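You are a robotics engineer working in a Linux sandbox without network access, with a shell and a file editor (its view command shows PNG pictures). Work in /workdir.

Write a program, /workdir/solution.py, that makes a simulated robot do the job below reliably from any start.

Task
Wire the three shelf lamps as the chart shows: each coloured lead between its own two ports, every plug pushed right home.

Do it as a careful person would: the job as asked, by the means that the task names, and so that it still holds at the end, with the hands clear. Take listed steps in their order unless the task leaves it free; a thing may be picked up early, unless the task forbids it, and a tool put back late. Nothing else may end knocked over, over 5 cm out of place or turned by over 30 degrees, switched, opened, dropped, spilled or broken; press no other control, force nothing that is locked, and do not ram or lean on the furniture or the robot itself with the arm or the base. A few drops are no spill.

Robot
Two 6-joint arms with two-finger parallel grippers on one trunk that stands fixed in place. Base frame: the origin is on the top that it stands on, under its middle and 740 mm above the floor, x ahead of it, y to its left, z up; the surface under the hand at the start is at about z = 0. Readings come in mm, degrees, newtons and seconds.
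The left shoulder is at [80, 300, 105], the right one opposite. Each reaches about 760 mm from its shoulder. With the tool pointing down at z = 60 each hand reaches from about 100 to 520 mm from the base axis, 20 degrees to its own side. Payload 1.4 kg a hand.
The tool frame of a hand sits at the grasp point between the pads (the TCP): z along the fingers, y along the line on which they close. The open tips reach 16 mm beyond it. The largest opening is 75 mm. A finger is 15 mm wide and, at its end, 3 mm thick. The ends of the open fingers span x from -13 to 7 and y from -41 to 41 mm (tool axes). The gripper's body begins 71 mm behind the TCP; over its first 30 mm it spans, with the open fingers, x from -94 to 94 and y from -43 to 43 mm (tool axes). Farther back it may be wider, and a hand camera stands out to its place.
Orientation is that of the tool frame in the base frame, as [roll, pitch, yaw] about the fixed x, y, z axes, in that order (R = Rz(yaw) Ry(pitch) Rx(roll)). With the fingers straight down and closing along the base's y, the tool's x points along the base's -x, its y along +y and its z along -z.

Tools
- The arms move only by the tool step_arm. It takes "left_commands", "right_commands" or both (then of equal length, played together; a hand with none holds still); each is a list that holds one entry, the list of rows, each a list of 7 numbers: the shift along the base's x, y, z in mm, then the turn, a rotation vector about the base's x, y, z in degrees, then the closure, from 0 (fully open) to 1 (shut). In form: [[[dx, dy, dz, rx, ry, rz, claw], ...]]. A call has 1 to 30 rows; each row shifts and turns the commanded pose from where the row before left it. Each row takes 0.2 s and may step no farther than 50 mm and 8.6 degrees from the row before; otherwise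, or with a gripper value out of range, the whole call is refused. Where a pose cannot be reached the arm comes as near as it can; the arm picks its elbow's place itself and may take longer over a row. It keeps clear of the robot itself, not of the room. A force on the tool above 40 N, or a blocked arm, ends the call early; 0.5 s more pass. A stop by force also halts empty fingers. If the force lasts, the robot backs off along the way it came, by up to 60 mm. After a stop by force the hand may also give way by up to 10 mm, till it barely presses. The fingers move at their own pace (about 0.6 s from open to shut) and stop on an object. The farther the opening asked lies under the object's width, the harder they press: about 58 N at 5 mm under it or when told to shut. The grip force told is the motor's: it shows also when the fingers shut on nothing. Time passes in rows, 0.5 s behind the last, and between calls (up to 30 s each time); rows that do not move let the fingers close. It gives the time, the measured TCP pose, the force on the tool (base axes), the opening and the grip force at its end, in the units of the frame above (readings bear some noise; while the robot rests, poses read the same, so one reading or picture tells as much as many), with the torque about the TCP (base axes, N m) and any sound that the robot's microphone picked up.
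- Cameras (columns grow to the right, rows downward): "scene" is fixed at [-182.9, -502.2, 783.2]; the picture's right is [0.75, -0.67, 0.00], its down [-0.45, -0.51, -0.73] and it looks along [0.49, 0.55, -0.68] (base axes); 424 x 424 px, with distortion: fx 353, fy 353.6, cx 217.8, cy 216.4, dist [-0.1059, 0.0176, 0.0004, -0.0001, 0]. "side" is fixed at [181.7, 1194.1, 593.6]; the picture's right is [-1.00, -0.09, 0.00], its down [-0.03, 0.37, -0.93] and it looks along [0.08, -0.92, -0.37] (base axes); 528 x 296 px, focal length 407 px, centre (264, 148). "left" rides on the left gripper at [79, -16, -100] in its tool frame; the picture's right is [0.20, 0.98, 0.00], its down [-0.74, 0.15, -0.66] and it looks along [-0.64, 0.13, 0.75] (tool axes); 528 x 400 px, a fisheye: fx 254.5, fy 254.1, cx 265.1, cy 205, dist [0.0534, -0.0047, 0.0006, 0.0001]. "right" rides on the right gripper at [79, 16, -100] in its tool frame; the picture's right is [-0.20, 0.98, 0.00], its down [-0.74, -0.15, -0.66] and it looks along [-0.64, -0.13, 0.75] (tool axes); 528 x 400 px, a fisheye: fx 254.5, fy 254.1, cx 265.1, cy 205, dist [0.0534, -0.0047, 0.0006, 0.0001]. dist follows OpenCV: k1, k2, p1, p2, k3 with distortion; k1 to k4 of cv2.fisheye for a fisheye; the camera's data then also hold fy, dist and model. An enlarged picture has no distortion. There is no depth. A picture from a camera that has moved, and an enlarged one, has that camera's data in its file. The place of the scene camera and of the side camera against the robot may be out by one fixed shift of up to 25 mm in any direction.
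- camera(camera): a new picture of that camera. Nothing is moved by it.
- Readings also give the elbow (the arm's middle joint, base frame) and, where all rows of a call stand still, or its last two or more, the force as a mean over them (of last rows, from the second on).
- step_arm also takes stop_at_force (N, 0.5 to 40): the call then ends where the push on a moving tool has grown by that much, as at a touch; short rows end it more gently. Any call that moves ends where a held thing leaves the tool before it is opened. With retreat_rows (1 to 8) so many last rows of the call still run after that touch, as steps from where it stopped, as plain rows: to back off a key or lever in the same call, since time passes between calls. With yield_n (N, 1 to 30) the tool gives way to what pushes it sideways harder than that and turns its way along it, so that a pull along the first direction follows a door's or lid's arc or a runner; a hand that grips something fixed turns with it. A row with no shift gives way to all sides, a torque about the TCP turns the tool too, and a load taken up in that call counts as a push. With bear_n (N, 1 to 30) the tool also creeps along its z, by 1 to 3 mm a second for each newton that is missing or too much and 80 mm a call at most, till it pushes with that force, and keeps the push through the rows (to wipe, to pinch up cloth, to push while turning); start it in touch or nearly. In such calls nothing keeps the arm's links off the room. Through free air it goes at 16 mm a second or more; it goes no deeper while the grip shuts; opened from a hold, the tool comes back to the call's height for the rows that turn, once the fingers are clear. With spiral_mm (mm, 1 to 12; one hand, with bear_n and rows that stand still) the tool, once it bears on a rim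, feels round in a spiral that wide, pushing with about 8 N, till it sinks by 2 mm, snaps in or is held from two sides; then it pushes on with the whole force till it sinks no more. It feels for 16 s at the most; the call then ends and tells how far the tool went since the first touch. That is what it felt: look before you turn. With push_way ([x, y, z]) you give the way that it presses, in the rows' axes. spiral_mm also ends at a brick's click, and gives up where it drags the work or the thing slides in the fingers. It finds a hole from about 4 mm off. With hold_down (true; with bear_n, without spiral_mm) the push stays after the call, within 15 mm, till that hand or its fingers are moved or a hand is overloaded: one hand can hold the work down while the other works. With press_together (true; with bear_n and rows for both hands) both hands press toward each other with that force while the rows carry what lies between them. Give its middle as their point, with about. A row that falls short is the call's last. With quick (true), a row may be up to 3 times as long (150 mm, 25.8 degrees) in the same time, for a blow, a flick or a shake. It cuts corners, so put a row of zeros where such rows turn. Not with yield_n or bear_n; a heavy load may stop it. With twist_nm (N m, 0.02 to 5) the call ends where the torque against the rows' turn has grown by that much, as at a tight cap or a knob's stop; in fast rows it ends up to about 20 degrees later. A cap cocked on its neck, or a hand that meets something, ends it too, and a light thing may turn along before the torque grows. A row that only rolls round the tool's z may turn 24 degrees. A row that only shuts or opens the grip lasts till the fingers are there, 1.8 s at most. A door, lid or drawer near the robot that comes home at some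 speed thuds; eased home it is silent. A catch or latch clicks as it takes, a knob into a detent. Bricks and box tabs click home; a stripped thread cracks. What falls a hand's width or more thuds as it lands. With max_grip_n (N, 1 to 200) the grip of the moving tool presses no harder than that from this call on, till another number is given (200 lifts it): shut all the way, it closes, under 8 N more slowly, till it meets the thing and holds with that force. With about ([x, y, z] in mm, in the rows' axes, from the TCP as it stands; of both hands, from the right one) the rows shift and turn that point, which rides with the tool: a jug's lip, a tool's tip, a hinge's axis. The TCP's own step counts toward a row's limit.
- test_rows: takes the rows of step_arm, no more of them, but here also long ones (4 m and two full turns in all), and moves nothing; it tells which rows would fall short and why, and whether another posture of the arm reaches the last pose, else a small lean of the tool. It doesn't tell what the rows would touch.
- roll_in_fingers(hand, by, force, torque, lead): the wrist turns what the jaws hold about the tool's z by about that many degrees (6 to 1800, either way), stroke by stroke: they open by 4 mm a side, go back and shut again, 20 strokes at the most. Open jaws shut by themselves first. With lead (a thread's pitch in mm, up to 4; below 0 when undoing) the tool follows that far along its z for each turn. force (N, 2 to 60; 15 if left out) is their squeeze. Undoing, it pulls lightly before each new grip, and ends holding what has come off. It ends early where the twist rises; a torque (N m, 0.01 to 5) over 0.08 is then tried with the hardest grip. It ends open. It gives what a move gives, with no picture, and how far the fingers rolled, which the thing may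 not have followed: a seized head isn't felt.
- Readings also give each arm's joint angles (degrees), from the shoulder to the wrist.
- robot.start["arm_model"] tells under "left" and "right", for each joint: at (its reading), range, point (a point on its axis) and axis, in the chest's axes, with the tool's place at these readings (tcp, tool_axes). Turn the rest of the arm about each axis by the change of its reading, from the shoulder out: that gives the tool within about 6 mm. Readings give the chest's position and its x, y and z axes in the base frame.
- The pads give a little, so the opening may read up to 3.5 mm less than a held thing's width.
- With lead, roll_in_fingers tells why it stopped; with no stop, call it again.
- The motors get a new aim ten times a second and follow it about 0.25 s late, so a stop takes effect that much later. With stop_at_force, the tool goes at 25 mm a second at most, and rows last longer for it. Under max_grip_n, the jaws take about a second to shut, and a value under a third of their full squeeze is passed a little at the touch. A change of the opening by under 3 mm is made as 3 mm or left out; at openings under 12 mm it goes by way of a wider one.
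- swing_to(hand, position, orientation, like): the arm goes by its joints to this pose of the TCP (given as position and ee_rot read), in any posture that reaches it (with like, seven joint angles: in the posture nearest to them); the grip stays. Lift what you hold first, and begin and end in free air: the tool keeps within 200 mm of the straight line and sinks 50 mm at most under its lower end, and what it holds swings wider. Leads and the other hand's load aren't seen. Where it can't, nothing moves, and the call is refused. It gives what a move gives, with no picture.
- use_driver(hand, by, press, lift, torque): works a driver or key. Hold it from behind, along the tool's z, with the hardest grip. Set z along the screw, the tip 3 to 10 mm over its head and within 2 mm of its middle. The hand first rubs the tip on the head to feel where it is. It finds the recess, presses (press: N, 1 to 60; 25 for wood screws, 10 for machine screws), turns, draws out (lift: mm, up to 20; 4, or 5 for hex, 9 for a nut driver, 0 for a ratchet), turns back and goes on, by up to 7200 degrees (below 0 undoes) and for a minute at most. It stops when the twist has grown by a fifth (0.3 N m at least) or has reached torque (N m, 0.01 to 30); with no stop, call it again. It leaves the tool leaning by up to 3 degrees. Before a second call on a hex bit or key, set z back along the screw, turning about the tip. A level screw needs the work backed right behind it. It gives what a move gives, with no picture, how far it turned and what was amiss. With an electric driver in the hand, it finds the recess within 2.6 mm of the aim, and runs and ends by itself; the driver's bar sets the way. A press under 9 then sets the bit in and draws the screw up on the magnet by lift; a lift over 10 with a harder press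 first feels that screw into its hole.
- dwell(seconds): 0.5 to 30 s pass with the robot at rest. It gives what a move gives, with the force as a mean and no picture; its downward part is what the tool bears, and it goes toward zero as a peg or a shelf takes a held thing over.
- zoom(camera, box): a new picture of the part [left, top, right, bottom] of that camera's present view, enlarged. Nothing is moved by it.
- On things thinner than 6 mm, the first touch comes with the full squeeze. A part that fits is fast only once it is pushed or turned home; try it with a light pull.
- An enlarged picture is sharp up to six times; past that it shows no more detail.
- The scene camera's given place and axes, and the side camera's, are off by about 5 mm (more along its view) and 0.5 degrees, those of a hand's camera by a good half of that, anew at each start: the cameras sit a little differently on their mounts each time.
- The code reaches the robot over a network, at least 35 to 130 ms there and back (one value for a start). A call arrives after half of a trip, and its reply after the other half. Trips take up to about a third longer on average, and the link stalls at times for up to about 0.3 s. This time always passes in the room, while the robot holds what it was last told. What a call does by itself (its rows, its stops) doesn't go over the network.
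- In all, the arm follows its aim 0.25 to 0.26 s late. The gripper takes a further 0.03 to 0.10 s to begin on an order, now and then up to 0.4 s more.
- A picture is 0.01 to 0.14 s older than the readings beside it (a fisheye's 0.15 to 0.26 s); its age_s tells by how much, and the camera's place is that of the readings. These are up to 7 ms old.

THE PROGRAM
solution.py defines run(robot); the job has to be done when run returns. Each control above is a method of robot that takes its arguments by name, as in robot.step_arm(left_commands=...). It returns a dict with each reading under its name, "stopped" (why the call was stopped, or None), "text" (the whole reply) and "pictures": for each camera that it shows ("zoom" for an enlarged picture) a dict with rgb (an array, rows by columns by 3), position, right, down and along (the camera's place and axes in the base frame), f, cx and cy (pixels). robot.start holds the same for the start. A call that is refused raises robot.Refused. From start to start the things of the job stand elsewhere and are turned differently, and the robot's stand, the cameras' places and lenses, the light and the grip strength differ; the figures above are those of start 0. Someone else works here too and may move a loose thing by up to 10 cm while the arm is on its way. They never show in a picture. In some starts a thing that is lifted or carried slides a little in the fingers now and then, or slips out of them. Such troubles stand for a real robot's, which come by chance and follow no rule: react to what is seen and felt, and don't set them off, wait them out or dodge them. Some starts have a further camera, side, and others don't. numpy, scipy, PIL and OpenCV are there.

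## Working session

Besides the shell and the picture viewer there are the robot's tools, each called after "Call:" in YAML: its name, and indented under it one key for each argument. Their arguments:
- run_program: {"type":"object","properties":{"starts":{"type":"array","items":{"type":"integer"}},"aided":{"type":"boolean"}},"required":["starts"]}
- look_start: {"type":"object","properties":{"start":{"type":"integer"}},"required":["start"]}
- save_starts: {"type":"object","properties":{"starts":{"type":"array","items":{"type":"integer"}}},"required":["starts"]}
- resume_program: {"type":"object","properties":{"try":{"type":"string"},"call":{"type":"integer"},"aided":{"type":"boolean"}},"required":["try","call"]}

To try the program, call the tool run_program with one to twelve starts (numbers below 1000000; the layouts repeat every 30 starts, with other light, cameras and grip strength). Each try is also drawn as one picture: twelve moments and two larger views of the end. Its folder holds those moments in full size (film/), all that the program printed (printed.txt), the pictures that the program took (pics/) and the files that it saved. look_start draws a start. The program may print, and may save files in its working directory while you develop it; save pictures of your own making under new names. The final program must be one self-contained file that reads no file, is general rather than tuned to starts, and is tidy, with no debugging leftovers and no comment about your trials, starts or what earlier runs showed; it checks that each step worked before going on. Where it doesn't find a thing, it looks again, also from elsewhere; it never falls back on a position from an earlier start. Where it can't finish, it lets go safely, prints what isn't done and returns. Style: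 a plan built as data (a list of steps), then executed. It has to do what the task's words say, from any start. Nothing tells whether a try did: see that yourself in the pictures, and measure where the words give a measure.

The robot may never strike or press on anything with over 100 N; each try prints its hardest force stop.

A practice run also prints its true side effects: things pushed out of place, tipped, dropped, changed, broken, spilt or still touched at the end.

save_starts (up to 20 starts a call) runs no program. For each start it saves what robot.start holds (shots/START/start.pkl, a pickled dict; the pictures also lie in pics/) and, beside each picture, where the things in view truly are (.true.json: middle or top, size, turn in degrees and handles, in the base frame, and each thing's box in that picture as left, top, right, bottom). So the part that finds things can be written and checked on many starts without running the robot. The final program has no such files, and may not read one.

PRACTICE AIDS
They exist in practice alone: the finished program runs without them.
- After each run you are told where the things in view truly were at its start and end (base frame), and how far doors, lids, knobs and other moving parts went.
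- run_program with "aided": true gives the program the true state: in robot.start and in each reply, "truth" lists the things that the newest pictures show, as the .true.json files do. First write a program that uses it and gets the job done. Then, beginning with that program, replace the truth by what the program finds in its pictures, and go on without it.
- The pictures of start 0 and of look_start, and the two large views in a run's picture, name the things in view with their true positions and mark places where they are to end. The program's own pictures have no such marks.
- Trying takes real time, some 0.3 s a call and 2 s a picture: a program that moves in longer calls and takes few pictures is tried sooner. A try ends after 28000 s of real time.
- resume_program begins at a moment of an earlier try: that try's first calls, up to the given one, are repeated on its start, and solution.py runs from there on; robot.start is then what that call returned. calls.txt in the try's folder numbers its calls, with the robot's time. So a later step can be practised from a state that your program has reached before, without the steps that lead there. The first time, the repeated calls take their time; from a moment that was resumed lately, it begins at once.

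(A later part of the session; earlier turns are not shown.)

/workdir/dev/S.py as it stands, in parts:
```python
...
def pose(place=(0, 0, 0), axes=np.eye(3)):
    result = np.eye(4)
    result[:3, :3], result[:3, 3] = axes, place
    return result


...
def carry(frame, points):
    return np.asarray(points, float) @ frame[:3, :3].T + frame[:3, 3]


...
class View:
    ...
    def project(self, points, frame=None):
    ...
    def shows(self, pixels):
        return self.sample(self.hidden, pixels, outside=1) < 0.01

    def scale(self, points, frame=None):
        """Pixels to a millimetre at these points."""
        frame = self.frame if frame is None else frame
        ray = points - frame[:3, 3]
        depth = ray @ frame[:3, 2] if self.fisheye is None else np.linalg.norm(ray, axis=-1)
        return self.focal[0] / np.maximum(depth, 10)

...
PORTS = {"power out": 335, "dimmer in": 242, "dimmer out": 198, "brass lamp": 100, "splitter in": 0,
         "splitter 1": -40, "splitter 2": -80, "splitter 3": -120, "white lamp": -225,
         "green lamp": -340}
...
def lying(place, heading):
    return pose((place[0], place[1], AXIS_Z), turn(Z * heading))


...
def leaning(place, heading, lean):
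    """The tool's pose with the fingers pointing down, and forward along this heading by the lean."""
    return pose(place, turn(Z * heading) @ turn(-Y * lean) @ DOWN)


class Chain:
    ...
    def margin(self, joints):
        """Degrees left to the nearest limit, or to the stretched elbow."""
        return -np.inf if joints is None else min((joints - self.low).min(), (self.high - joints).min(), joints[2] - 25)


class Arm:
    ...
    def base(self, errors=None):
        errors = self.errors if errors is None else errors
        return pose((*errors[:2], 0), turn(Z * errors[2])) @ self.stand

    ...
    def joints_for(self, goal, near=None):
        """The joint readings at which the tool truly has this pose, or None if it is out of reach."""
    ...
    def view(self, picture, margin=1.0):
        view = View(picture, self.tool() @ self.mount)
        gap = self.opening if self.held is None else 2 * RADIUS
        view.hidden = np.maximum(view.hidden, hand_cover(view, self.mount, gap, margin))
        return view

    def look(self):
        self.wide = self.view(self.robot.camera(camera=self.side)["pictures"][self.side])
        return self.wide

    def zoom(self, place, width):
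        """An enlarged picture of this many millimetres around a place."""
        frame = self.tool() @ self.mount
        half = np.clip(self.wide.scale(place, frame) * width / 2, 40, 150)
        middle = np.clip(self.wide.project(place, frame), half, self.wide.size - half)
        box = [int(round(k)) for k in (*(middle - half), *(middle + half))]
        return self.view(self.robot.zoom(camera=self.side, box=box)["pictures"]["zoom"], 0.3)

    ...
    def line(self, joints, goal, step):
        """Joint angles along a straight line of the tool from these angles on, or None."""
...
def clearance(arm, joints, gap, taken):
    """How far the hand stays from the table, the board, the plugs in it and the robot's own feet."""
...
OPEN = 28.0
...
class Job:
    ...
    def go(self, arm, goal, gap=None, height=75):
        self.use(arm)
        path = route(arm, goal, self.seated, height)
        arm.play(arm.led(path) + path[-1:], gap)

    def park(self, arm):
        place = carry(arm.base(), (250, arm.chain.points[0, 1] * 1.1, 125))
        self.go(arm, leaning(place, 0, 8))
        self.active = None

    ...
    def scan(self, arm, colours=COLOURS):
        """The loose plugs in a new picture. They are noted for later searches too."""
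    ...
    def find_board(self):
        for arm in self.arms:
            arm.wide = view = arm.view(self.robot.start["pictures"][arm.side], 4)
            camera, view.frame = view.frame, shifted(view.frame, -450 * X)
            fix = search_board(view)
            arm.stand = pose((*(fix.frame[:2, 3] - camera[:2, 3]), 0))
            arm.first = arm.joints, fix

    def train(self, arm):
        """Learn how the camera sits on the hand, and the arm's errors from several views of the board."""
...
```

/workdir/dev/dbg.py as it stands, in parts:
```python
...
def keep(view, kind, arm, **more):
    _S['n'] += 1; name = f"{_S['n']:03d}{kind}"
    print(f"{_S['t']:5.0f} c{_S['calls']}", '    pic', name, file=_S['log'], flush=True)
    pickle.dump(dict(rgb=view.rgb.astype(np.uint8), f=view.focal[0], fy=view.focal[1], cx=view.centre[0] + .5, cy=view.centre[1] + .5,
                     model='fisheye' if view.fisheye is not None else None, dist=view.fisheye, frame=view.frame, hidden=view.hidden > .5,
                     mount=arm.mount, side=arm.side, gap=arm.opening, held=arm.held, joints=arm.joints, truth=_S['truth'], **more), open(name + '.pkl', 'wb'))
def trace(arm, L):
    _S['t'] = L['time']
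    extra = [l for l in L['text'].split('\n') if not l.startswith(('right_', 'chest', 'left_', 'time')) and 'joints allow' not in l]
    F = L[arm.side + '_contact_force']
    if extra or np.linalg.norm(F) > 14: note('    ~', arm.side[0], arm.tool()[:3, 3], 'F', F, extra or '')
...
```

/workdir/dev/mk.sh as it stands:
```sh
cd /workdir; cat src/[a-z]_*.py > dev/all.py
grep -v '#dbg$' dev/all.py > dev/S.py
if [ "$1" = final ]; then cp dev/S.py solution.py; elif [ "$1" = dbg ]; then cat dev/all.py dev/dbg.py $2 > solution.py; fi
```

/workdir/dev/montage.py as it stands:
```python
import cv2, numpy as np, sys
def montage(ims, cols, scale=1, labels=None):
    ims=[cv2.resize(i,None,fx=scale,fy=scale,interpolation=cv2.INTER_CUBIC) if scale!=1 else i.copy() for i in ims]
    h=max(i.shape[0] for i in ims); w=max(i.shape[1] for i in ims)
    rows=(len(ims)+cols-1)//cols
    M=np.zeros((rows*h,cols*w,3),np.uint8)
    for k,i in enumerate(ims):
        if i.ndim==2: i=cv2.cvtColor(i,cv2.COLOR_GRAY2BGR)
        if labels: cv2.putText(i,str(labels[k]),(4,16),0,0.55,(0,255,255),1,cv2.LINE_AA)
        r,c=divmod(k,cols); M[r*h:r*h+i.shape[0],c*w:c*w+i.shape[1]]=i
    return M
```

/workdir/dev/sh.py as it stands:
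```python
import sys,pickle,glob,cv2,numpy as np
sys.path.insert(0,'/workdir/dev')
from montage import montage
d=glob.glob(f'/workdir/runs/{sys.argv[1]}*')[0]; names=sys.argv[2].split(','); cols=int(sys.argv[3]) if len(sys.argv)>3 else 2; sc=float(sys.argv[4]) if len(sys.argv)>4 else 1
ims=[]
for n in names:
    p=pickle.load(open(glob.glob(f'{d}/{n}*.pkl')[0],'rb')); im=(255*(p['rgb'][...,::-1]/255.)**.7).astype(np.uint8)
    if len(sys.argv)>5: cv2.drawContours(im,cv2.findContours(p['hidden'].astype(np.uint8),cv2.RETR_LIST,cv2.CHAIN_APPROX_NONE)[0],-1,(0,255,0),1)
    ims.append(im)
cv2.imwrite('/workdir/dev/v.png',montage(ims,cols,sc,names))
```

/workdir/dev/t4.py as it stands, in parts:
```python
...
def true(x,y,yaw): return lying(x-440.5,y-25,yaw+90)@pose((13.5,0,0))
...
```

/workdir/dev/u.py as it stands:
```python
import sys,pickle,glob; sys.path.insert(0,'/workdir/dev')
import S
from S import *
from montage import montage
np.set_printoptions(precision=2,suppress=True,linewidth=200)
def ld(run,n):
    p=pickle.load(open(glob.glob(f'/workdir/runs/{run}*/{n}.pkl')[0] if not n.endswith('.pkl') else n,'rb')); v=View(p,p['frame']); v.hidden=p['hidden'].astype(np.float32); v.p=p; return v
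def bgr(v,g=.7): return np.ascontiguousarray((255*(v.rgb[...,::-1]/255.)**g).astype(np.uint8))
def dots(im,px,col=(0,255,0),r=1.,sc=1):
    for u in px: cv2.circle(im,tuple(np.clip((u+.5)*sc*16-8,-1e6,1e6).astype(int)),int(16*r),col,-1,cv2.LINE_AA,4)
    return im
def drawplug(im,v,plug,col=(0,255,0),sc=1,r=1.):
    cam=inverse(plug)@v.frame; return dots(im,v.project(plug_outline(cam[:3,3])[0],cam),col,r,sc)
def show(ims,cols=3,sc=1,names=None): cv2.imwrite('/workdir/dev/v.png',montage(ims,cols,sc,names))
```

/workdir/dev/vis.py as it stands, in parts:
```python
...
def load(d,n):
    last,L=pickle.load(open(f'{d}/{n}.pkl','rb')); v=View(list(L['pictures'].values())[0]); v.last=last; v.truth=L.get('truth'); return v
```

```bash
cd /workdir; ls runs/015_start0 | tr '\n' ' '; grep -n "blocked" -B2 -A2 runs/015_start0/calls.txt | head -30; head -20 runs/015_start0/calls.txt | cut -c1-200
```

```text
001m.pkl 002w.pkl 003w.pkl 004w.pkl 005w.pkl 006m.pkl 007w.pkl 008w.pkl 009w.pkl 010w.pkl 011w.pkl 012w.pkl 013g.pkl 014w.pkl 015h.pkl 016w.pkl 017h.pkl 018w.pkl 019s.pkl 020w.pkl 021w.pkl 022g.pkl 023w.pkl 024h.pkl 025w.pkl 026s.pkl 027w.pkl 028w.pkl 029g.pkl 030w.pkl 031w.pkl 032g.pkl 033w.pkl 034h.pkl 035w.pkl 036s.pkl 037w.pkl 038w.pkl 039g.pkl 040w.pkl 041h.pkl 042w.pkl 043s.pkl 044w.pkl 045w.pkl 046g.pkl 047w.pkl 048h.pkl 049w.pkl 050h.pkl 051w.pkl 052s.pkl 053w.pkl 054w.pkl 055g.pkl 056w.pkl 057h.pkl 058w.pkl 059s.pkl 060w.pkl 061w.pkl 062g.pkl 063w.pkl 064h.pkl 065w.pkl 066s.pkl 067w.pkl 068w.pkl 069w.pkl 070w.pkl 071w.pkl 072w.pkl 073w.pkl 074w.pkl 075w.pkl calls.txt film film.png log.txt pics printed.txt solution.py 1 9.1 s step_arm
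2 9.2 s camera
3 11.8 s step_arm
4 12.0 s camera
5 14.9 s step_arm
6 15.1 s camera
7 18.1 s step_arm
8 18.2 s camera
9 22.4 s step_arm
10 22.6 s camera
11 25.1 s step_arm
12 27.3 s step_arm
13 27.4 s camera
14 30.0 s step_arm
15 30.2 s camera
16 33.0 s step_arm
17 33.2 s camera
18 36.1 s step_arm
19 36.2 s camera
20 40.2 s step_arm
```

```bash
cd /workdir; python3 dev/sh.py 015 019,026,036,043,052,059,066,064,048 3 0.7; python3 -c "
import cv2;print(cv2.imread('/workdir/dev/v.png').shape)"
```

```text
(1110, 1110, 3)
```

View /workdir/dev/v.png

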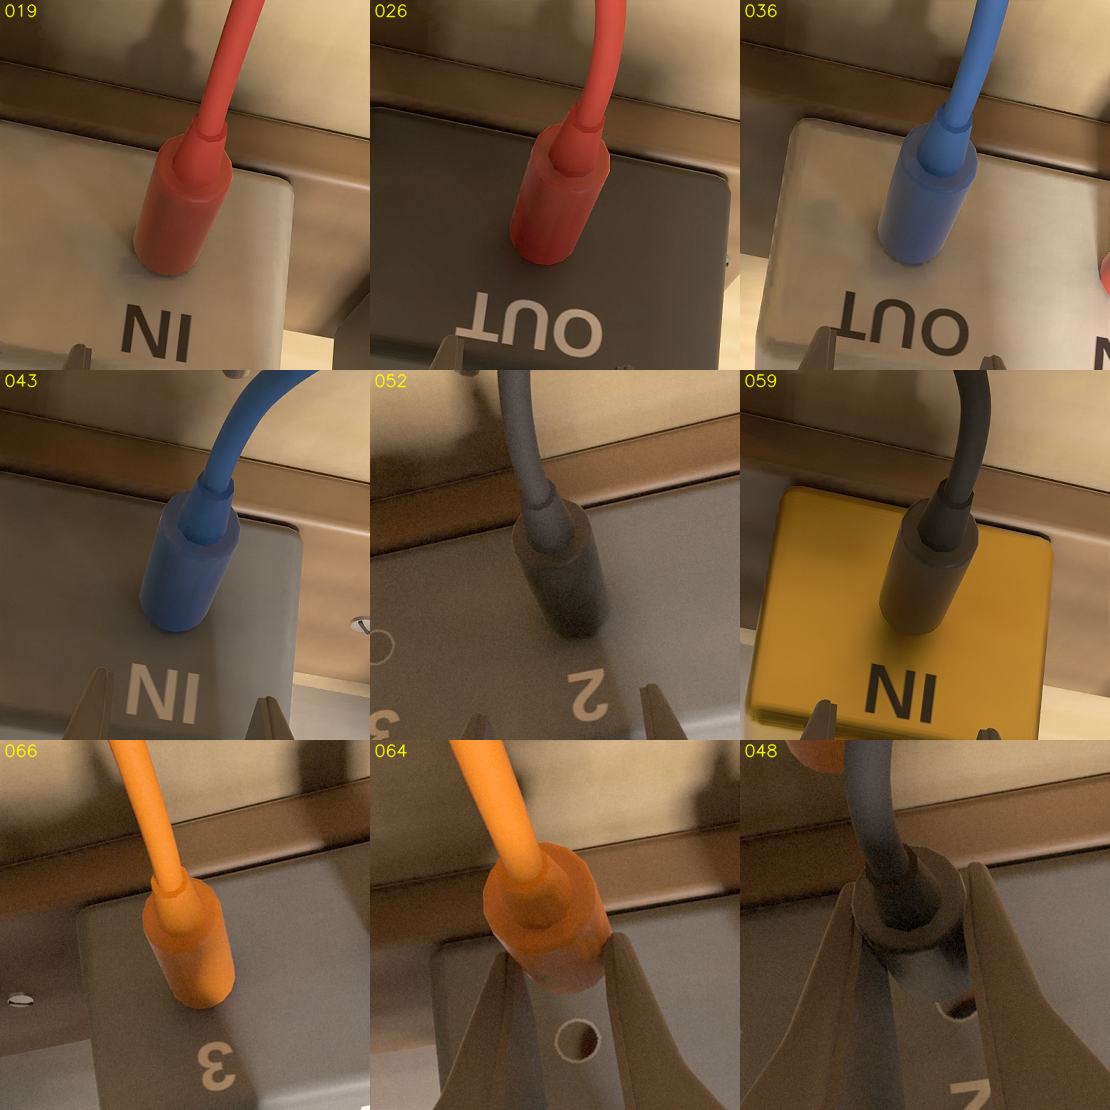

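```bash
cd /workdir; ls shots/0 shots/0/pics; python3 - <<'E'
import json,glob
t=json.load(open(glob.glob('shots/0/pics/*scene.true.json')[0]))
print(json.dumps(t)[:1500])
E
cat dev/t7.py | head -40
```

```text
shots/0:
pics
start.pkl

shots/0/pics:
000_left.json
000_left.png
000_left.true.json
000_right.json
000_right.png
000_right.true.json
000_scene.json
000_scene.png
000_scene.true.json
000_side.json
000_side.png
000_side.true.json
{"time_s": 0.0, "things": [{"name": "red lead", "centre": [256.0, 151.0, 3.0], "corners": [[330.0, 224.0, 6.0], [187.0, 162.0, 2.0], [205.0, 104.0, 2.0], [359.0, 139.0, 6.0]], "top_z": 6.0, "box": [157, 204, 206, 244]}, {"name": "red barrel plug", "centre": [349.0, 230.0, 7.0], "size": [13.0, 13.0, 46.0], "yaw": -71.0, "tilt": 90, "foot_top_z": [0.0, 13.0], "box": [182, 196, 191, 205]}, {"name": "red barrel plug", "centre": [378.0, 145.0, 7.0], "size": [13.0, 13.0, 46.0], "yaw": -71.0, "tilt": 90, "foot_top_z": [0.0, 13.0], "box": [205, 205, 213, 214]}, {"name": "blue lead", "centre": [191.0, 348.0, 3.0], "corners": [[143.0, 397.0, 2.0], [119.0, 340.0, 2.0], [265.0, 276.0, 6.0], [293.0, 361.0, 6.0]], "top_z": 6.0, "box": [107, 187, 157, 216]}, {"name": "blue barrel plug", "centre": [313.0, 355.0, 7.0], "size": [13.0, 13.0, 46.0], "yaw": -109.0, "tilt": 90, "foot_top_z": [0.0, 13.0], "box": [150, 184, 163, 189]}, {"name": "blue barrel plug", "centre": [284.0, 269.0, 7.0], "size": [13.0, 13.0, 46.0], "yaw": -109.0, "tilt": 90, "foot_top_z": [0.0, 13.0], "box": [156, 199, 170, 206]}, {"name": "yellow lead", "centre": [240.0, -303.0, 3.0], "corners": [[186.0, -257.0, 2.0], [177.0, -320.0, 2.0], [317.0, -372.0, 6.0], [342.0, -285.0, 6.0]], "top_z": 6.0, "box": [266, 299, 330, 353]}, {"name": "yellow barrel plug", "centre": [362.0, -291.0, 7.0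], "size": [13.0, 13.0, 46.0], "yaw": -106.0, "tilt": 90, "foot_top_z": [0.0, 13.0], "box": [307, 293, 321, 302]}, {"name": "yellow barrel pl
from u import *
import json,time,collections
BY=[25,-75,125,25,25,25,125,25,-75,-75,-25,-75,-25,-25,-75,-25,25,75,25,25,75,75,75,25,-75,25,25,25,75,25]
W={"red": ("power out", "dimmer in"), "blue": ("dimmer out", "splitter in"),"black": ("brass lamp", "splitter 2"),"orange": ("splitter 3", "green lamp"),"yellow": ("splitter 1", "white lamp")}
C=collections.Counter(); t0=time.time()
print(twist_of(inverse(pose(axes=DOWN))@grasp_pose(lying((0,0),0),35)),grasp_pose(lying((0,0),0),35)[:3,3],grasp_pose(lying((0,0),0),35,True)[:3,3],grasp_pose(lying((0,0),0),-20)[:3,3])
for s in range(30):
    class R: start=pickle.load(open(f'../shots/{s}/start.pkl','rb'))
    j=Job(R)
    for a in j.arms: a.stand=pose((-440.5,-BY[s],0))
    for t in json.load(open(f'../shots/{s}/pics/000_scene.true.json'))['things']:
        if 'plug' not in t['name']: continue
        g=lying((t['centre'][0]-440.5,t['centre'][1]-BY[s]),t['yaw']+90)@pose((13,0,0)); c=t['name'].split()[0]
        for p in W[c]:
            G=next(j.grasps(g,p),None); C[G and (G.direct,G.lean)]+=1
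            if not G or not G.direct: print(s,c,p,t['centre'],t['yaw']+90,G and (G.arm.side,G[1:]))
print(C,time.time()-t0)
```

```bash
cd /workdir/dev; cat > lay.py <<'E'
from u import *
import json
BY=[25,-75,125,25,25,25,125,25,-75,-75,-25,-75,-25,-25,-75,-25,25,75,25,25,75,75,75,25,-75,25,25,25,75,25]
COL=dict(red=(0,0,220),blue=(220,80,0),black=(0,0,0),orange=(0,140,255),yellow=(0,210,210))
W={"red": ("power out", "dimmer in"), "blue": ("dimmer out", "splitter in"),"black": ("brass lamp", "splitter 2"),"orange": ("splitter 3", "green lamp"),"yellow": ("splitter 1", "white lamp")}
def layout(s):
    L={}
    for t in json.load(open(f'/workdir/shots/{s}/pics/000_scene.true.json'))['things']:
        c=t['name'].split()[0]
        if 'plug' in t['name']: L.setdefault(c,{}).setdefault('plugs',[]).append(lying((t['centre'][0]-440.5,t['centre'][1]-BY[s]),t['yaw']+90)@pose((13,0,0)))
        elif 'lead' in t['name']: L.setdefault(c,{})['corners']=np.array(t['corners'])[:,:2]-[440.5,BY[s]]
    return L
if __name__=='__main__':
  ims=[]
  for s in range(30):
    k=.36; im=np.full((150,420,3),235,np.uint8); P=lambda p:(int(210-p[1]*k),int(12-p[0]*k))
    for c,ps in W.items():
        for p in ps: cv2.circle(im,P((10,PORTS[p])),4,COL[c],-1)
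    for c,d in layout(s).items():
        if 'corners' in d: cv2.polylines(im,[np.array([P(q) for q in d['corners']])],True,COL[c],1,cv2.LINE_AA)
        for f in d.get('plugs',[]): cv2.line(im,P(carry(f,(10,0,0))),P(carry(f,(-36,0,0))),COL[c],4,cv2.LINE_AA)
    for y in (300,-300): cv2.circle(im,P((-380,y-BY[s])),14,(120,120,120),1)
    cv2.putText(im,str(s),(2,145),0,.5,(0,0,0)); im[-1]=0; im[:,-1]=0; ims.append(im)
  cv2.imwrite('v.png',np.vstack([np.hstack(ims[i:i+3]) for i in range(0,30,3)]))
E
python3 lay.py
```

```text
(no output)
```

View /workdir/dev/v.png

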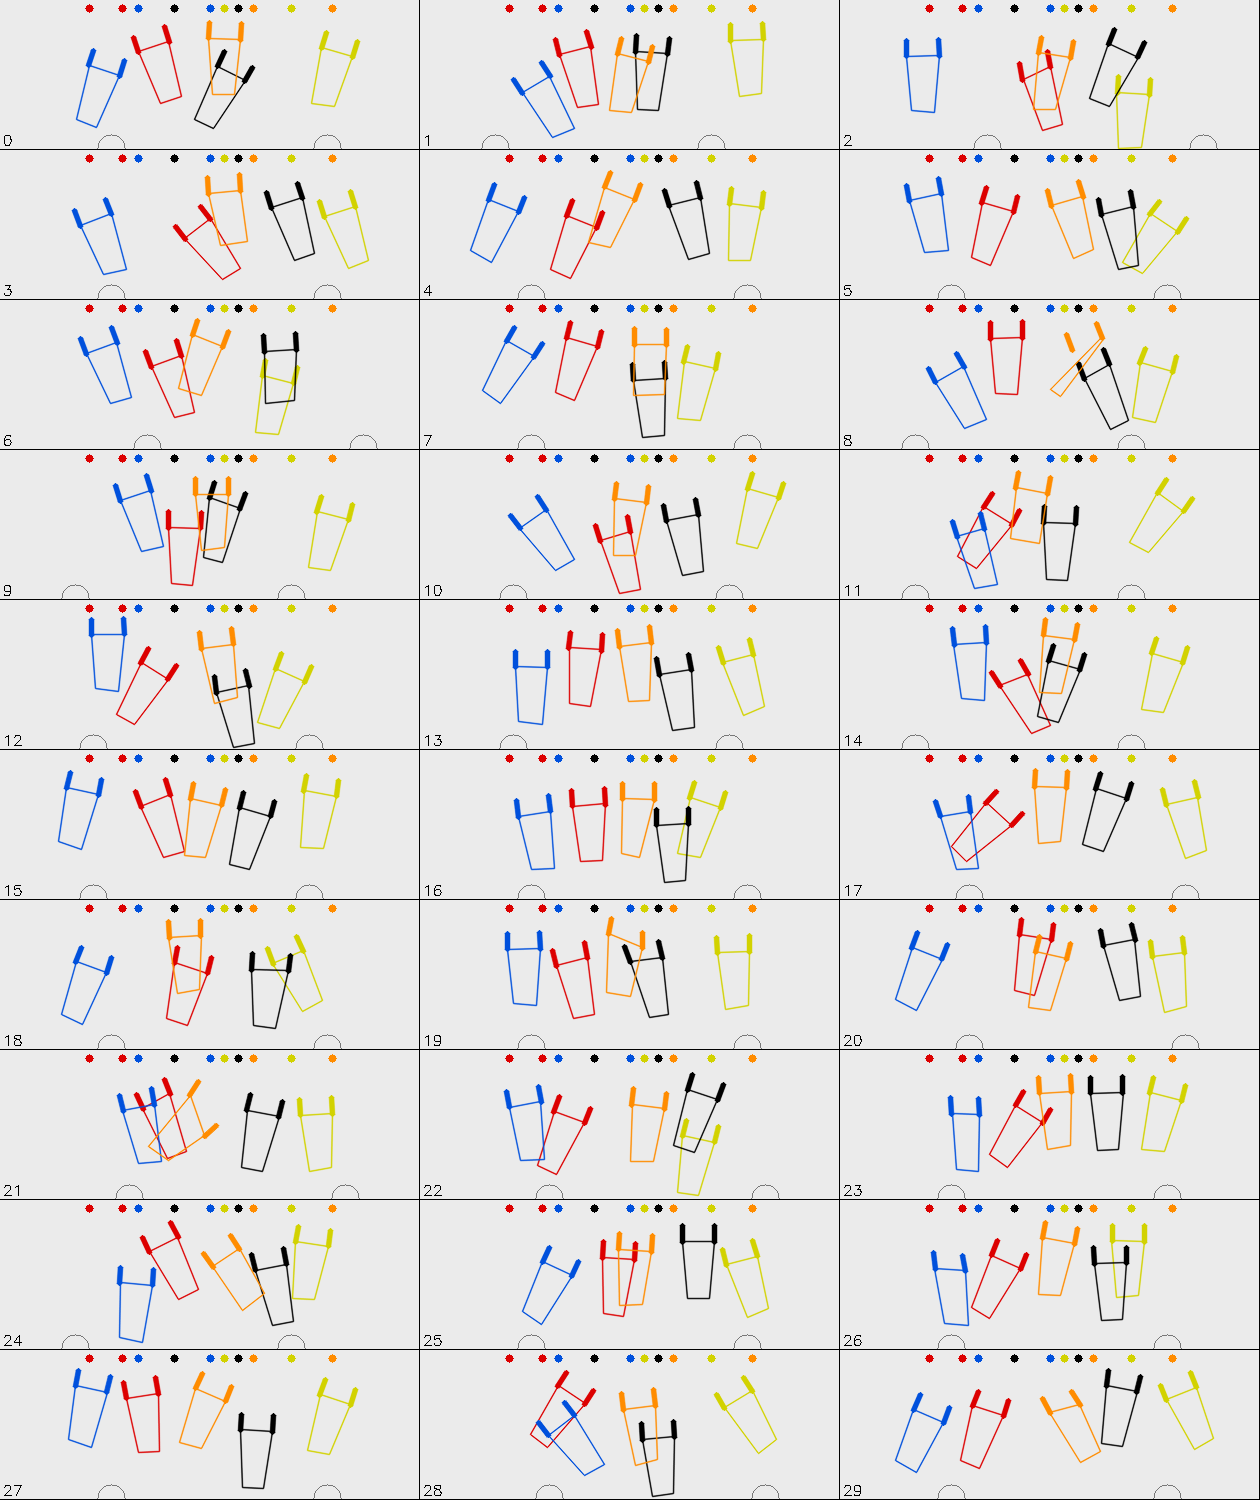

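```bash
cd /workdir; ls runs/008_start0 runs/008_start0/pics | tr '\n' ' '; cat dev/vis.py | head -30; python3 - <<'E'
import json,glob
BY=[25,-75,125,25,25,25,125,25,-75,-75,-25,-75,-25,-25,-75,-25,25,75,25,25,75,75,75,25,-75,25,25,25,75,25]
for s in range(30):
    for t in json.load(open(f'shots/{s}/pics/000_scene.true.json'))['things']:
        if 'chart' in t['name']: print(s,t['centre'][0]-440.5,t['centre'][1]-BY[s],t['centre'][2],t.get('size'),t['yaw'],t.get('tilt'),t.get('foot_top_z'))
E
```

```text
runs/008_start0: calls.txt d0.pkl d1.pkl d2.pkl film film.png g1.pkl g2.pkl g3.pkl left0a.pkl left0b.pkl left0c.pkl left1a.pkl left1b.pkl left1c.pkl left2a.pkl left2b.pkl left2c.pkl left3a.pkl left3b.pkl left3c.pkl left4a.pkl left4b.pkl left4c.pkl log.pkl pics printed.txt right0a.pkl right0b.pkl right0c.pkl right1a.pkl right1b.pkl right1c.pkl right2a.pkl right2b.pkl right2c.pkl right3a.pkl right3b.pkl right3c.pkl right4a.pkl right4b.pkl right4c.pkl right5a.pkl right5b.pkl right5c.pkl s0.pkl s1.pkl s2.pkl s3.pkl s4.pkl solution.py start.pkl  runs/008_start0/pics: 000_left.json 000_left.png 000_right.json 000_right.png 000_scene.json 000_scene.png 000_side.json 000_side.png 006_zoom.json 006_zoom.png 009_zoom.json 009_zoom.png 011_zoom.json 011_zoom.png 013_zoom.json 013_zoom.png 015_zoom.json 015_zoom.png 016_zoom.json 016_zoom.png 017_zoom.json 017_zoom.png 018_zoom.json 018_zoom.png 019_zoom.json 019_zoom.png 020_zoom.json 020_zoom.png 021_zoom.json 021_zoom.png 026_left.json 026_left.png 027_zoom.json 027_zoom.png 029_left.json 029_left.png 033_left.json 033_left.png 034_zoom.json 034_zoom.png 036_left.json 036_left.png 071_left.json 071_left.png 072_zoom.json 072_zoom.png 075_left.json 075_left.png 078_left.json 078_left.png 079_zoom.json 079_zoom.png 082_left.json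 082_left.png 085_left.json 085_left.png 086_zoom.json 086_zoom.png 089_left.json 089_left.png 127_right.json 127_right.png 128_zoom.json 128_zoom.png 130_right.json 130_right.png 133_right.json 133_right.png 134_zoom.json 134_zoom.png 137_right.json 137_right.png 170_right.json 170_right.png 171_zoom.json 171_zoom.png 173_right.json 173_right.png 176_right.json 176_right.png 177_zoom.json 177_zoom.png 179_right.json 179_right.png 183_right.json 183_right.png 184_zoom.json 184_zoom.png 186_right.json 186_right.png 218_right.json 218_right.png 219_zoom.json 219_zoom.png 222_right.json 222_right.png import numpy as np, cv2, pickle, glob
from scipy.spatial.transform import Rotation as Rot
def rv(v): return Rot.from_rotvec(np.asarray(v,float),degrees=True).as_matrix()
def unit(v): return v/np.linalg.norm(v,axis=-1,keepdims=True)
class View:
    def __init__(s,p):
        s.rgb=p['rgb']; s.f=np.array([p['f'],p.get('fy',p['f'])]); s.c=np.array([p['cx'],p['cy']])
        s.model=p.get('model'); s.k=p.get('dist')
        U,_,V=np.linalg.svd(np.column_stack([p['right'],p['down'],p['along']])); s.R=U@V; s.p=np.array(p['position'],float)
        s.img=s.rgb.astype(np.float32)
    def pix(s,C):
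        if s.model=='fisheye':
            r=np.hypot(C[...,0],C[...,1])+1e-9; t=np.arctan2(r,C[...,2]); t2=t*t
            m=C[...,:2]*(t*(1+t2*(s.k[0]+t2*(s.k[1]+t2*(s.k[2]+t2*s.k[3]))))/r)[...,None]
        else:
            m=C[...,:2]/np.maximum(C[...,2:],1e-3)
            if s.model=='radial':
                r2=(m*m).sum(-1,keepdims=True); m=m*(1+r2*(s.k[0]+r2*s.k[1]))
        return m*s.f+s.c-0.5
    def project(s,P,pose=None):
        R,p=pose or (s.R,s.p)
        return s.pix((P-p)@R)
    def sample(s,uv,img=None):
        img=s.img if img is None else img
        u=uv.reshape(-1,uv.shape[-2],2).astype(np.float32)
        o=cv2.remap(img,u[...,0],u[...,1],cv2.INTER_LINEAR,borderMode=cv2.BORDER_REPLICATE)
        return o.reshape(uv.shape[:-1]+img.shape[2:])
def load(d,n):
    last,L=pickle.load(open(f'{d}/{n}.pkl','rb')); v=View(list(L['pictures'].values())[0]); v.last=last; v.truth=L.get('truth'); return v
0 192.5 -59.0 178.0 [420.0, 193.0, 355.0] -92.0 0 [0.0, 355.0]
1 202.5 -7.0 178.0 [420.0, 193.0, 355.0] -86.0 0 [0.0, 355.0]
2 208.5 -9.0 178.0 [420.0, 193.0, 355.0] -91.0 0 [0.0, 355.0]
3 197.5 42.0 178.0 [420.0, 193.0, 355.0] -86.0 0 [0.0, 355.0]
4 196.5 -91.0 178.0 [420.0, 193.0, 355.0] -91.0 0 [0.0, 355.0]
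5 191.5 -26.0 178.0 [420.0, 193.0, 355.0] -92.0 0 [0.0, 355.0]
6 206.5 42.0 178.0 [420.0, 193.0, 355.0] -92.0 0 [0.0, 355.0]
7 193.5 12.0 178.0 [420.0, 193.0, 355.0] -93.0 0 [0.0, 355.0]
8 206.5 20.0 178.0 [420.0, 193.0, 355.0] -93.0 0 [0.0, 355.0]
9 204.5 61.0 178.0 [420.0, 193.0, 355.0] -93.0 0 [0.0, 355.0]
10 209.5 28.0 178.0 [420.0, 193.0, 355.0] -89.0 0 [0.0, 355.0]
11 211.5 41.0 178.0 [420.0, 193.0, 355.0] -91.0 0 [0.0, 355.0]
12 204.5 -49.0 178.0 [420.0, 193.0, 355.0] -89.0 0 [0.0, 355.0]
13 196.5 -29.0 178.0 [420.0, 193.0, 355.0] -89.0 0 [0.0, 355.0]
14 210.5 -12.0 178.0 [420.0, 193.0, 355.0] -91.0 0 [0.0, 355.0]
15 201.5 84.0 178.0 [420.0, 193.0, 355.0] -91.0 0 [0.0, 355.0]
16 200.5 -119.0 178.0 [420.0, 193.0, 355.0] -89.0 0 [0.0, 355.0]
17 200.5 0.0 178.0 [420.0, 193.0, 355.0] -88.0 0 [0.0, 355.0]
18 191.5 -96.0 178.0 [420.0, 193.0, 355.0] -90.0 0 [0.0, 355.0]
19 200.5 -11.0 178.0 [420.0, 193.0, 355.0] -86.0 0 [0.0, 355.0]
20 202.5 -40.0 178.0 [420.0, 193.0, 355.0] -92.0 0 [0.0, 355.0]
21 197.5 -2.0 178.0 [420.0, 193.0, 355.0] -91.0 0 [0.0, 355.0]
22 200.5 92.0 178.0 [420.0, 193.0, 355.0] -88.0 0 [0.0, 355.0]
23 196.5 65.0 178.0 [420.0, 193.0, 355.0] -90.0 0 [0.0, 355.0]
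24 214.5 -44.0 178.0 [420.0, 193.0, 355.0] -90.0 0 [0.0, 355.0]
25 199.5 -17.0 178.0 [420.0, 193.0, 355.0] -92.0 0 [0.0, 355.0]
26 195.5 83.0 178.0 [420.0, 193.0, 355.0] -89.0 0 [0.0, 355.0]
27 197.5 -51.0 178.0 [420.0, 193.0, 355.0] -86.0 0 [0.0, 355.0]
28 207.5 33.0 178.0 [420.0, 193.0, 355.0] -88.0 0 [0.0, 355.0]
29 190.5 22.0 178.0 [420.0, 193.0, 355.0] -89.0 0 [0.0, 355.0]
```

```bash
cd /workdir/dev; python3 - <<'E'
import cv2,glob
from montage import montage
fs=sorted(glob.glob('../runs/008_start0/pics/0[01]*_zoom.png'))[:12]
cv2.imwrite('v.png',montage([cv2.imread(f) for f in fs],4,0.5,[f[-12:-9] for f in fs]))
E
```

```text
(no output)
```

View /workdir/dev/v.png

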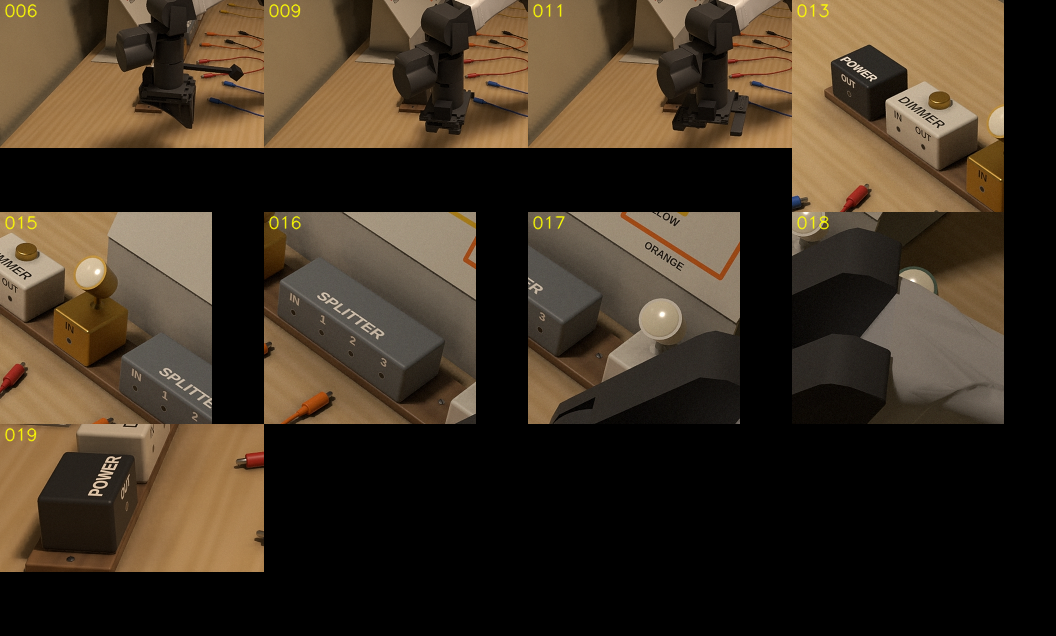

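```bash
cd /workdir/dev; cat > t8.py <<'E'
from u import *
from lay import BY
s=0
class R: start=pickle.load(open(f'../shots/{s}/start.pkl','rb'))
j=Job(R)
for a in j.arms: a.stand=pose((-440.5,-BY[s],0))
a=j.arms[0]; print(a.chain.low,a.chain.high)
v=a.view(R.start['pictures']['left'],4)
p=ld('015','004w'); 
pts=np.array([(105+t*170,y,100+t*255) for t in np.linspace(0,1,8) for y in np.linspace(-300,300,21)])
res=[]
for x in (-200,-140,-80,-20):
 for y in (0,100,200):
  for z in (130,170,210,250):
   for h in (0,-20,-40):
    for lean in (55,65,75,85):
        t=leaning((x,y,z),h,lean); q=a.joints_for(t)
        if q is None or a.chain.margin(q)<8: continue
        fr=t@a.mount; px=v.project(pts,fr); vis=v.shows(px).mean()
        if vis>.8: res.append((round(vis,2),round(clearance(a,q,75,{})),round(float(v.scale(pts,fr).mean()),2),x,y,z,h,lean,q.round()))
res.sort(key=lambda r:-r[0])
for r in res[:40]: print(r)
E
python3 t8.py
```

```text
[-148.  -88.    2.  -88.    2. -118.] [173. 118. 175.  88. 178. 118.]
(np.float64(1.0), -30, 0.47, -200, 0, 250, 0, 75, array([ 84.,  -5., 100.,  62., 164.,  66.]))
(np.float64(1.0), 3, 0.47, -200, 100, 210, -20, 85, array([ 77., -57., 154.,   2., 146.,   8.]))
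(np.float64(1.0), -46, 0.45, -200, 200, 210, -40, 85, array([-27., -75., 153.,  25.,  23., -12.]))
(np.float64(1.0), 26, 0.52, -140, 100, 210, -20, 85, array([ 54., -48., 153.,  -9., 123.,   3.]))
(np.float64(0.99), 2, 0.47, -200, 0, 170, -20, 85, array([ 83., -22., 151., -28., 152.,  10.]))
(np.float64(0.99), 2, 0.48, -200, 0, 210, -20, 85, array([ 83., -26., 144., -17., 152.,  10.]))
(np.float64(0.99), 3, 0.47, -200, 100, 170, -20, 85, array([ 77., -57., 163.,  -6., 146.,   8.]))
(np.float64(0.99), 3, 0.46, -200, 100, 250, -20, 75, array([ 72., -48., 132.,  29., 140.,  18.]))
(np.float64(0.99), -62, 0.45, -200, 200, 250, -20, 75, array([ 31., -68., 135.,  39., 100.,   3.]))
(np.float64(0.99), -46, 0.45, -200, 200, 250, -40, 75, array([-18., -61., 132.,  45.,  35., -22.]))
(np.float64(0.99), 26, 0.52, -140, 100, 250, -20, 75, array([ 51., -42., 133.,  17., 120.,   9.]))
(np.float64(0.99), -1, 0.5, -140, 200, 210, -40, 85, array([-14., -58., 154.,   2.,  36.,  -7.]))
(np.float64(0.99), -21, 0.49, -140, 200, 250, -20, 75, array([ 13., -56., 136.,  25.,  84.,  -2.]))
(np.float64(0.98), 2, 0.47, -200, 0, 250, -20, 75, array([ 80., -24., 122.,  20., 147.,  24.]))
(np.float64(0.98), -21, 0.47, -200, 100, 170, -40, 85, array([ 51., -72., 165.,   2., 101.,   1.]))
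(np.float64(0.98), 46, 0.54, -140, 0, 210, -20, 85, array([ 68., -22., 142., -23., 138.,   6.]))
(np.float64(0.98), 26, 0.52, -140, 100, 170, -20, 85, array([ 54., -47., 162., -19., 123.,   3.]))
(np.float64(0.98), -1, 0.49, -140, 200, 170, -40, 85, array([-14., -59., 163.,  -6.,  36.,  -7.]))
(np.float64(0.98), -21, 0.5, -140, 200, 210, -20, 85, array([ 12., -68., 155.,   8.,  82.,  -1.]))
(np.float64(0.98), -1, 0.49, -140, 200, 250, -40, 75, array([ -9., -49., 133.,  28.,  43., -17.]))
(np.float64(0.98), 56, 0.56, -80, 200, 210, -40, 85, array([ -9., -39., 150., -14.,  41.,  -6.]))
(np.float64(0.97), 2, 0.47, -200, 0, 130, -20, 85, array([ 83., -15., 157., -42., 152.,  10.]))
(np.float64(0.97), -21, 0.48, -200, 100, 210, -40, 85, array([ 51., -68., 155.,   8., 101.,   1.]))
(np.float64(0.97), 29, 0.53, -140, 0, 170, 0, 85, array([ 74.,  -6., 137., -24., 163.,  17.]))
(np.float64(0.97), 46, 0.53, -140, 0, 170, -20, 85, array([ 68., -17., 149., -34., 138.,   6.]))
(np.float64(0.96), 2, 0.47, -200, 0, 210, -20, 75, array([ 80., -25., 132.,  11., 147.,  24.]))
(np.float64(0.96), 28, 0.47, -200, 100, 250, 0, 75, array([ 80., -29., 119.,  57., 162.,  55.]))
(np.float64(0.96), -21, 0.47, -200, 100, 250, -40, 75, array([ 50., -56., 136.,  25., 100.,   3.]))
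(np.float64(0.96), -62, 0.44, -200, 200, 210, -20, 75, array([ 31., -75., 145.,  35., 100.,   3.]))
(np.float64(0.96), -46, 0.44, -200, 200, 210, -40, 75, array([-18., -66., 142.,  40.,  35., -22.]))
(np.float64(0.96), 29, 0.53, -140, 0, 250, 0, 75, array([ 72.,  -8., 108.,  31., 156.,  38.]))
(np.float64(0.96), 46, 0.53, -140, 0, 250, -20, 75, array([ 66., -21., 122.,  10., 134.,  15.]))
(np.float64(0.96), 25, 0.52, -140, 100, 170, -40, 85, array([ 31., -52., 163., -16.,  81.,  -1.]))
(np.float64(0.96), 25, 0.53, -140, 100, 210, -40, 85, array([ 31., -52., 154.,  -7.,  81.,  -1.]))
(np.float64(0.96), -21, 0.49, -140, 200, 170, -20, 85, array([ 12., -72., 165.,   2.,  82.,  -1.]))
(np.float64(0.96), 66, 0.58, -80, 100, 170, -20, 85, array([ 39., -31., 157., -31., 109.,   2.]))
(np.float64(0.96), 56, 0.55, -80, 200, 250, -40, 75, array([ -6., -35., 129.,  17.,  46., -15.]))
(np.float64(0.96), 67, 0.63, -20, 200, 210, -40, 85, array([ -7., -21., 142., -23.,  43.,  -5.]))
(np.float64(0.95), -30, 0.47, -200, 0, 210, 0, 75, array([ 84.,  -5., 110.,  52., 164.,  66.]))
(np.float64(0.95), 28, 0.47, -200, 100, 210, 0, 75, array([ 80., -30., 129.,  49., 162.,  55.]))
```

```bash
cd /workdir; sed -i "s/'time')) and 'joints allow' not in l/'time', 'stops so far')) and 'joints allow' not in l/" dev/dbg.py; cat > dev/x2.py <<'E'
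def _run(robot):
    job = Job(robot)
    job.find_board()
    for arm in job.arms:
        job.train(arm)
        s = np.sign(arm.chain.points[0, 1])
        job.go(arm, leaning(carry(arm.base(), (360, 125 * s, 190)), -20 * s, 80), 75)
        keep(arm.look(), "c", arm)
        keep(arm.zoom(np.array([190., 0, 220]), 620), "z", arm)
        for y in (300, 150, 30):
            job.go(arm, leaning((-120, y * s, 100), 0, 0), OPEN)
            job.scan(arm)
    job.park(job.active)
E
sh dev/mk.sh dbg dev/x2.py
```

```text
(no output)
```

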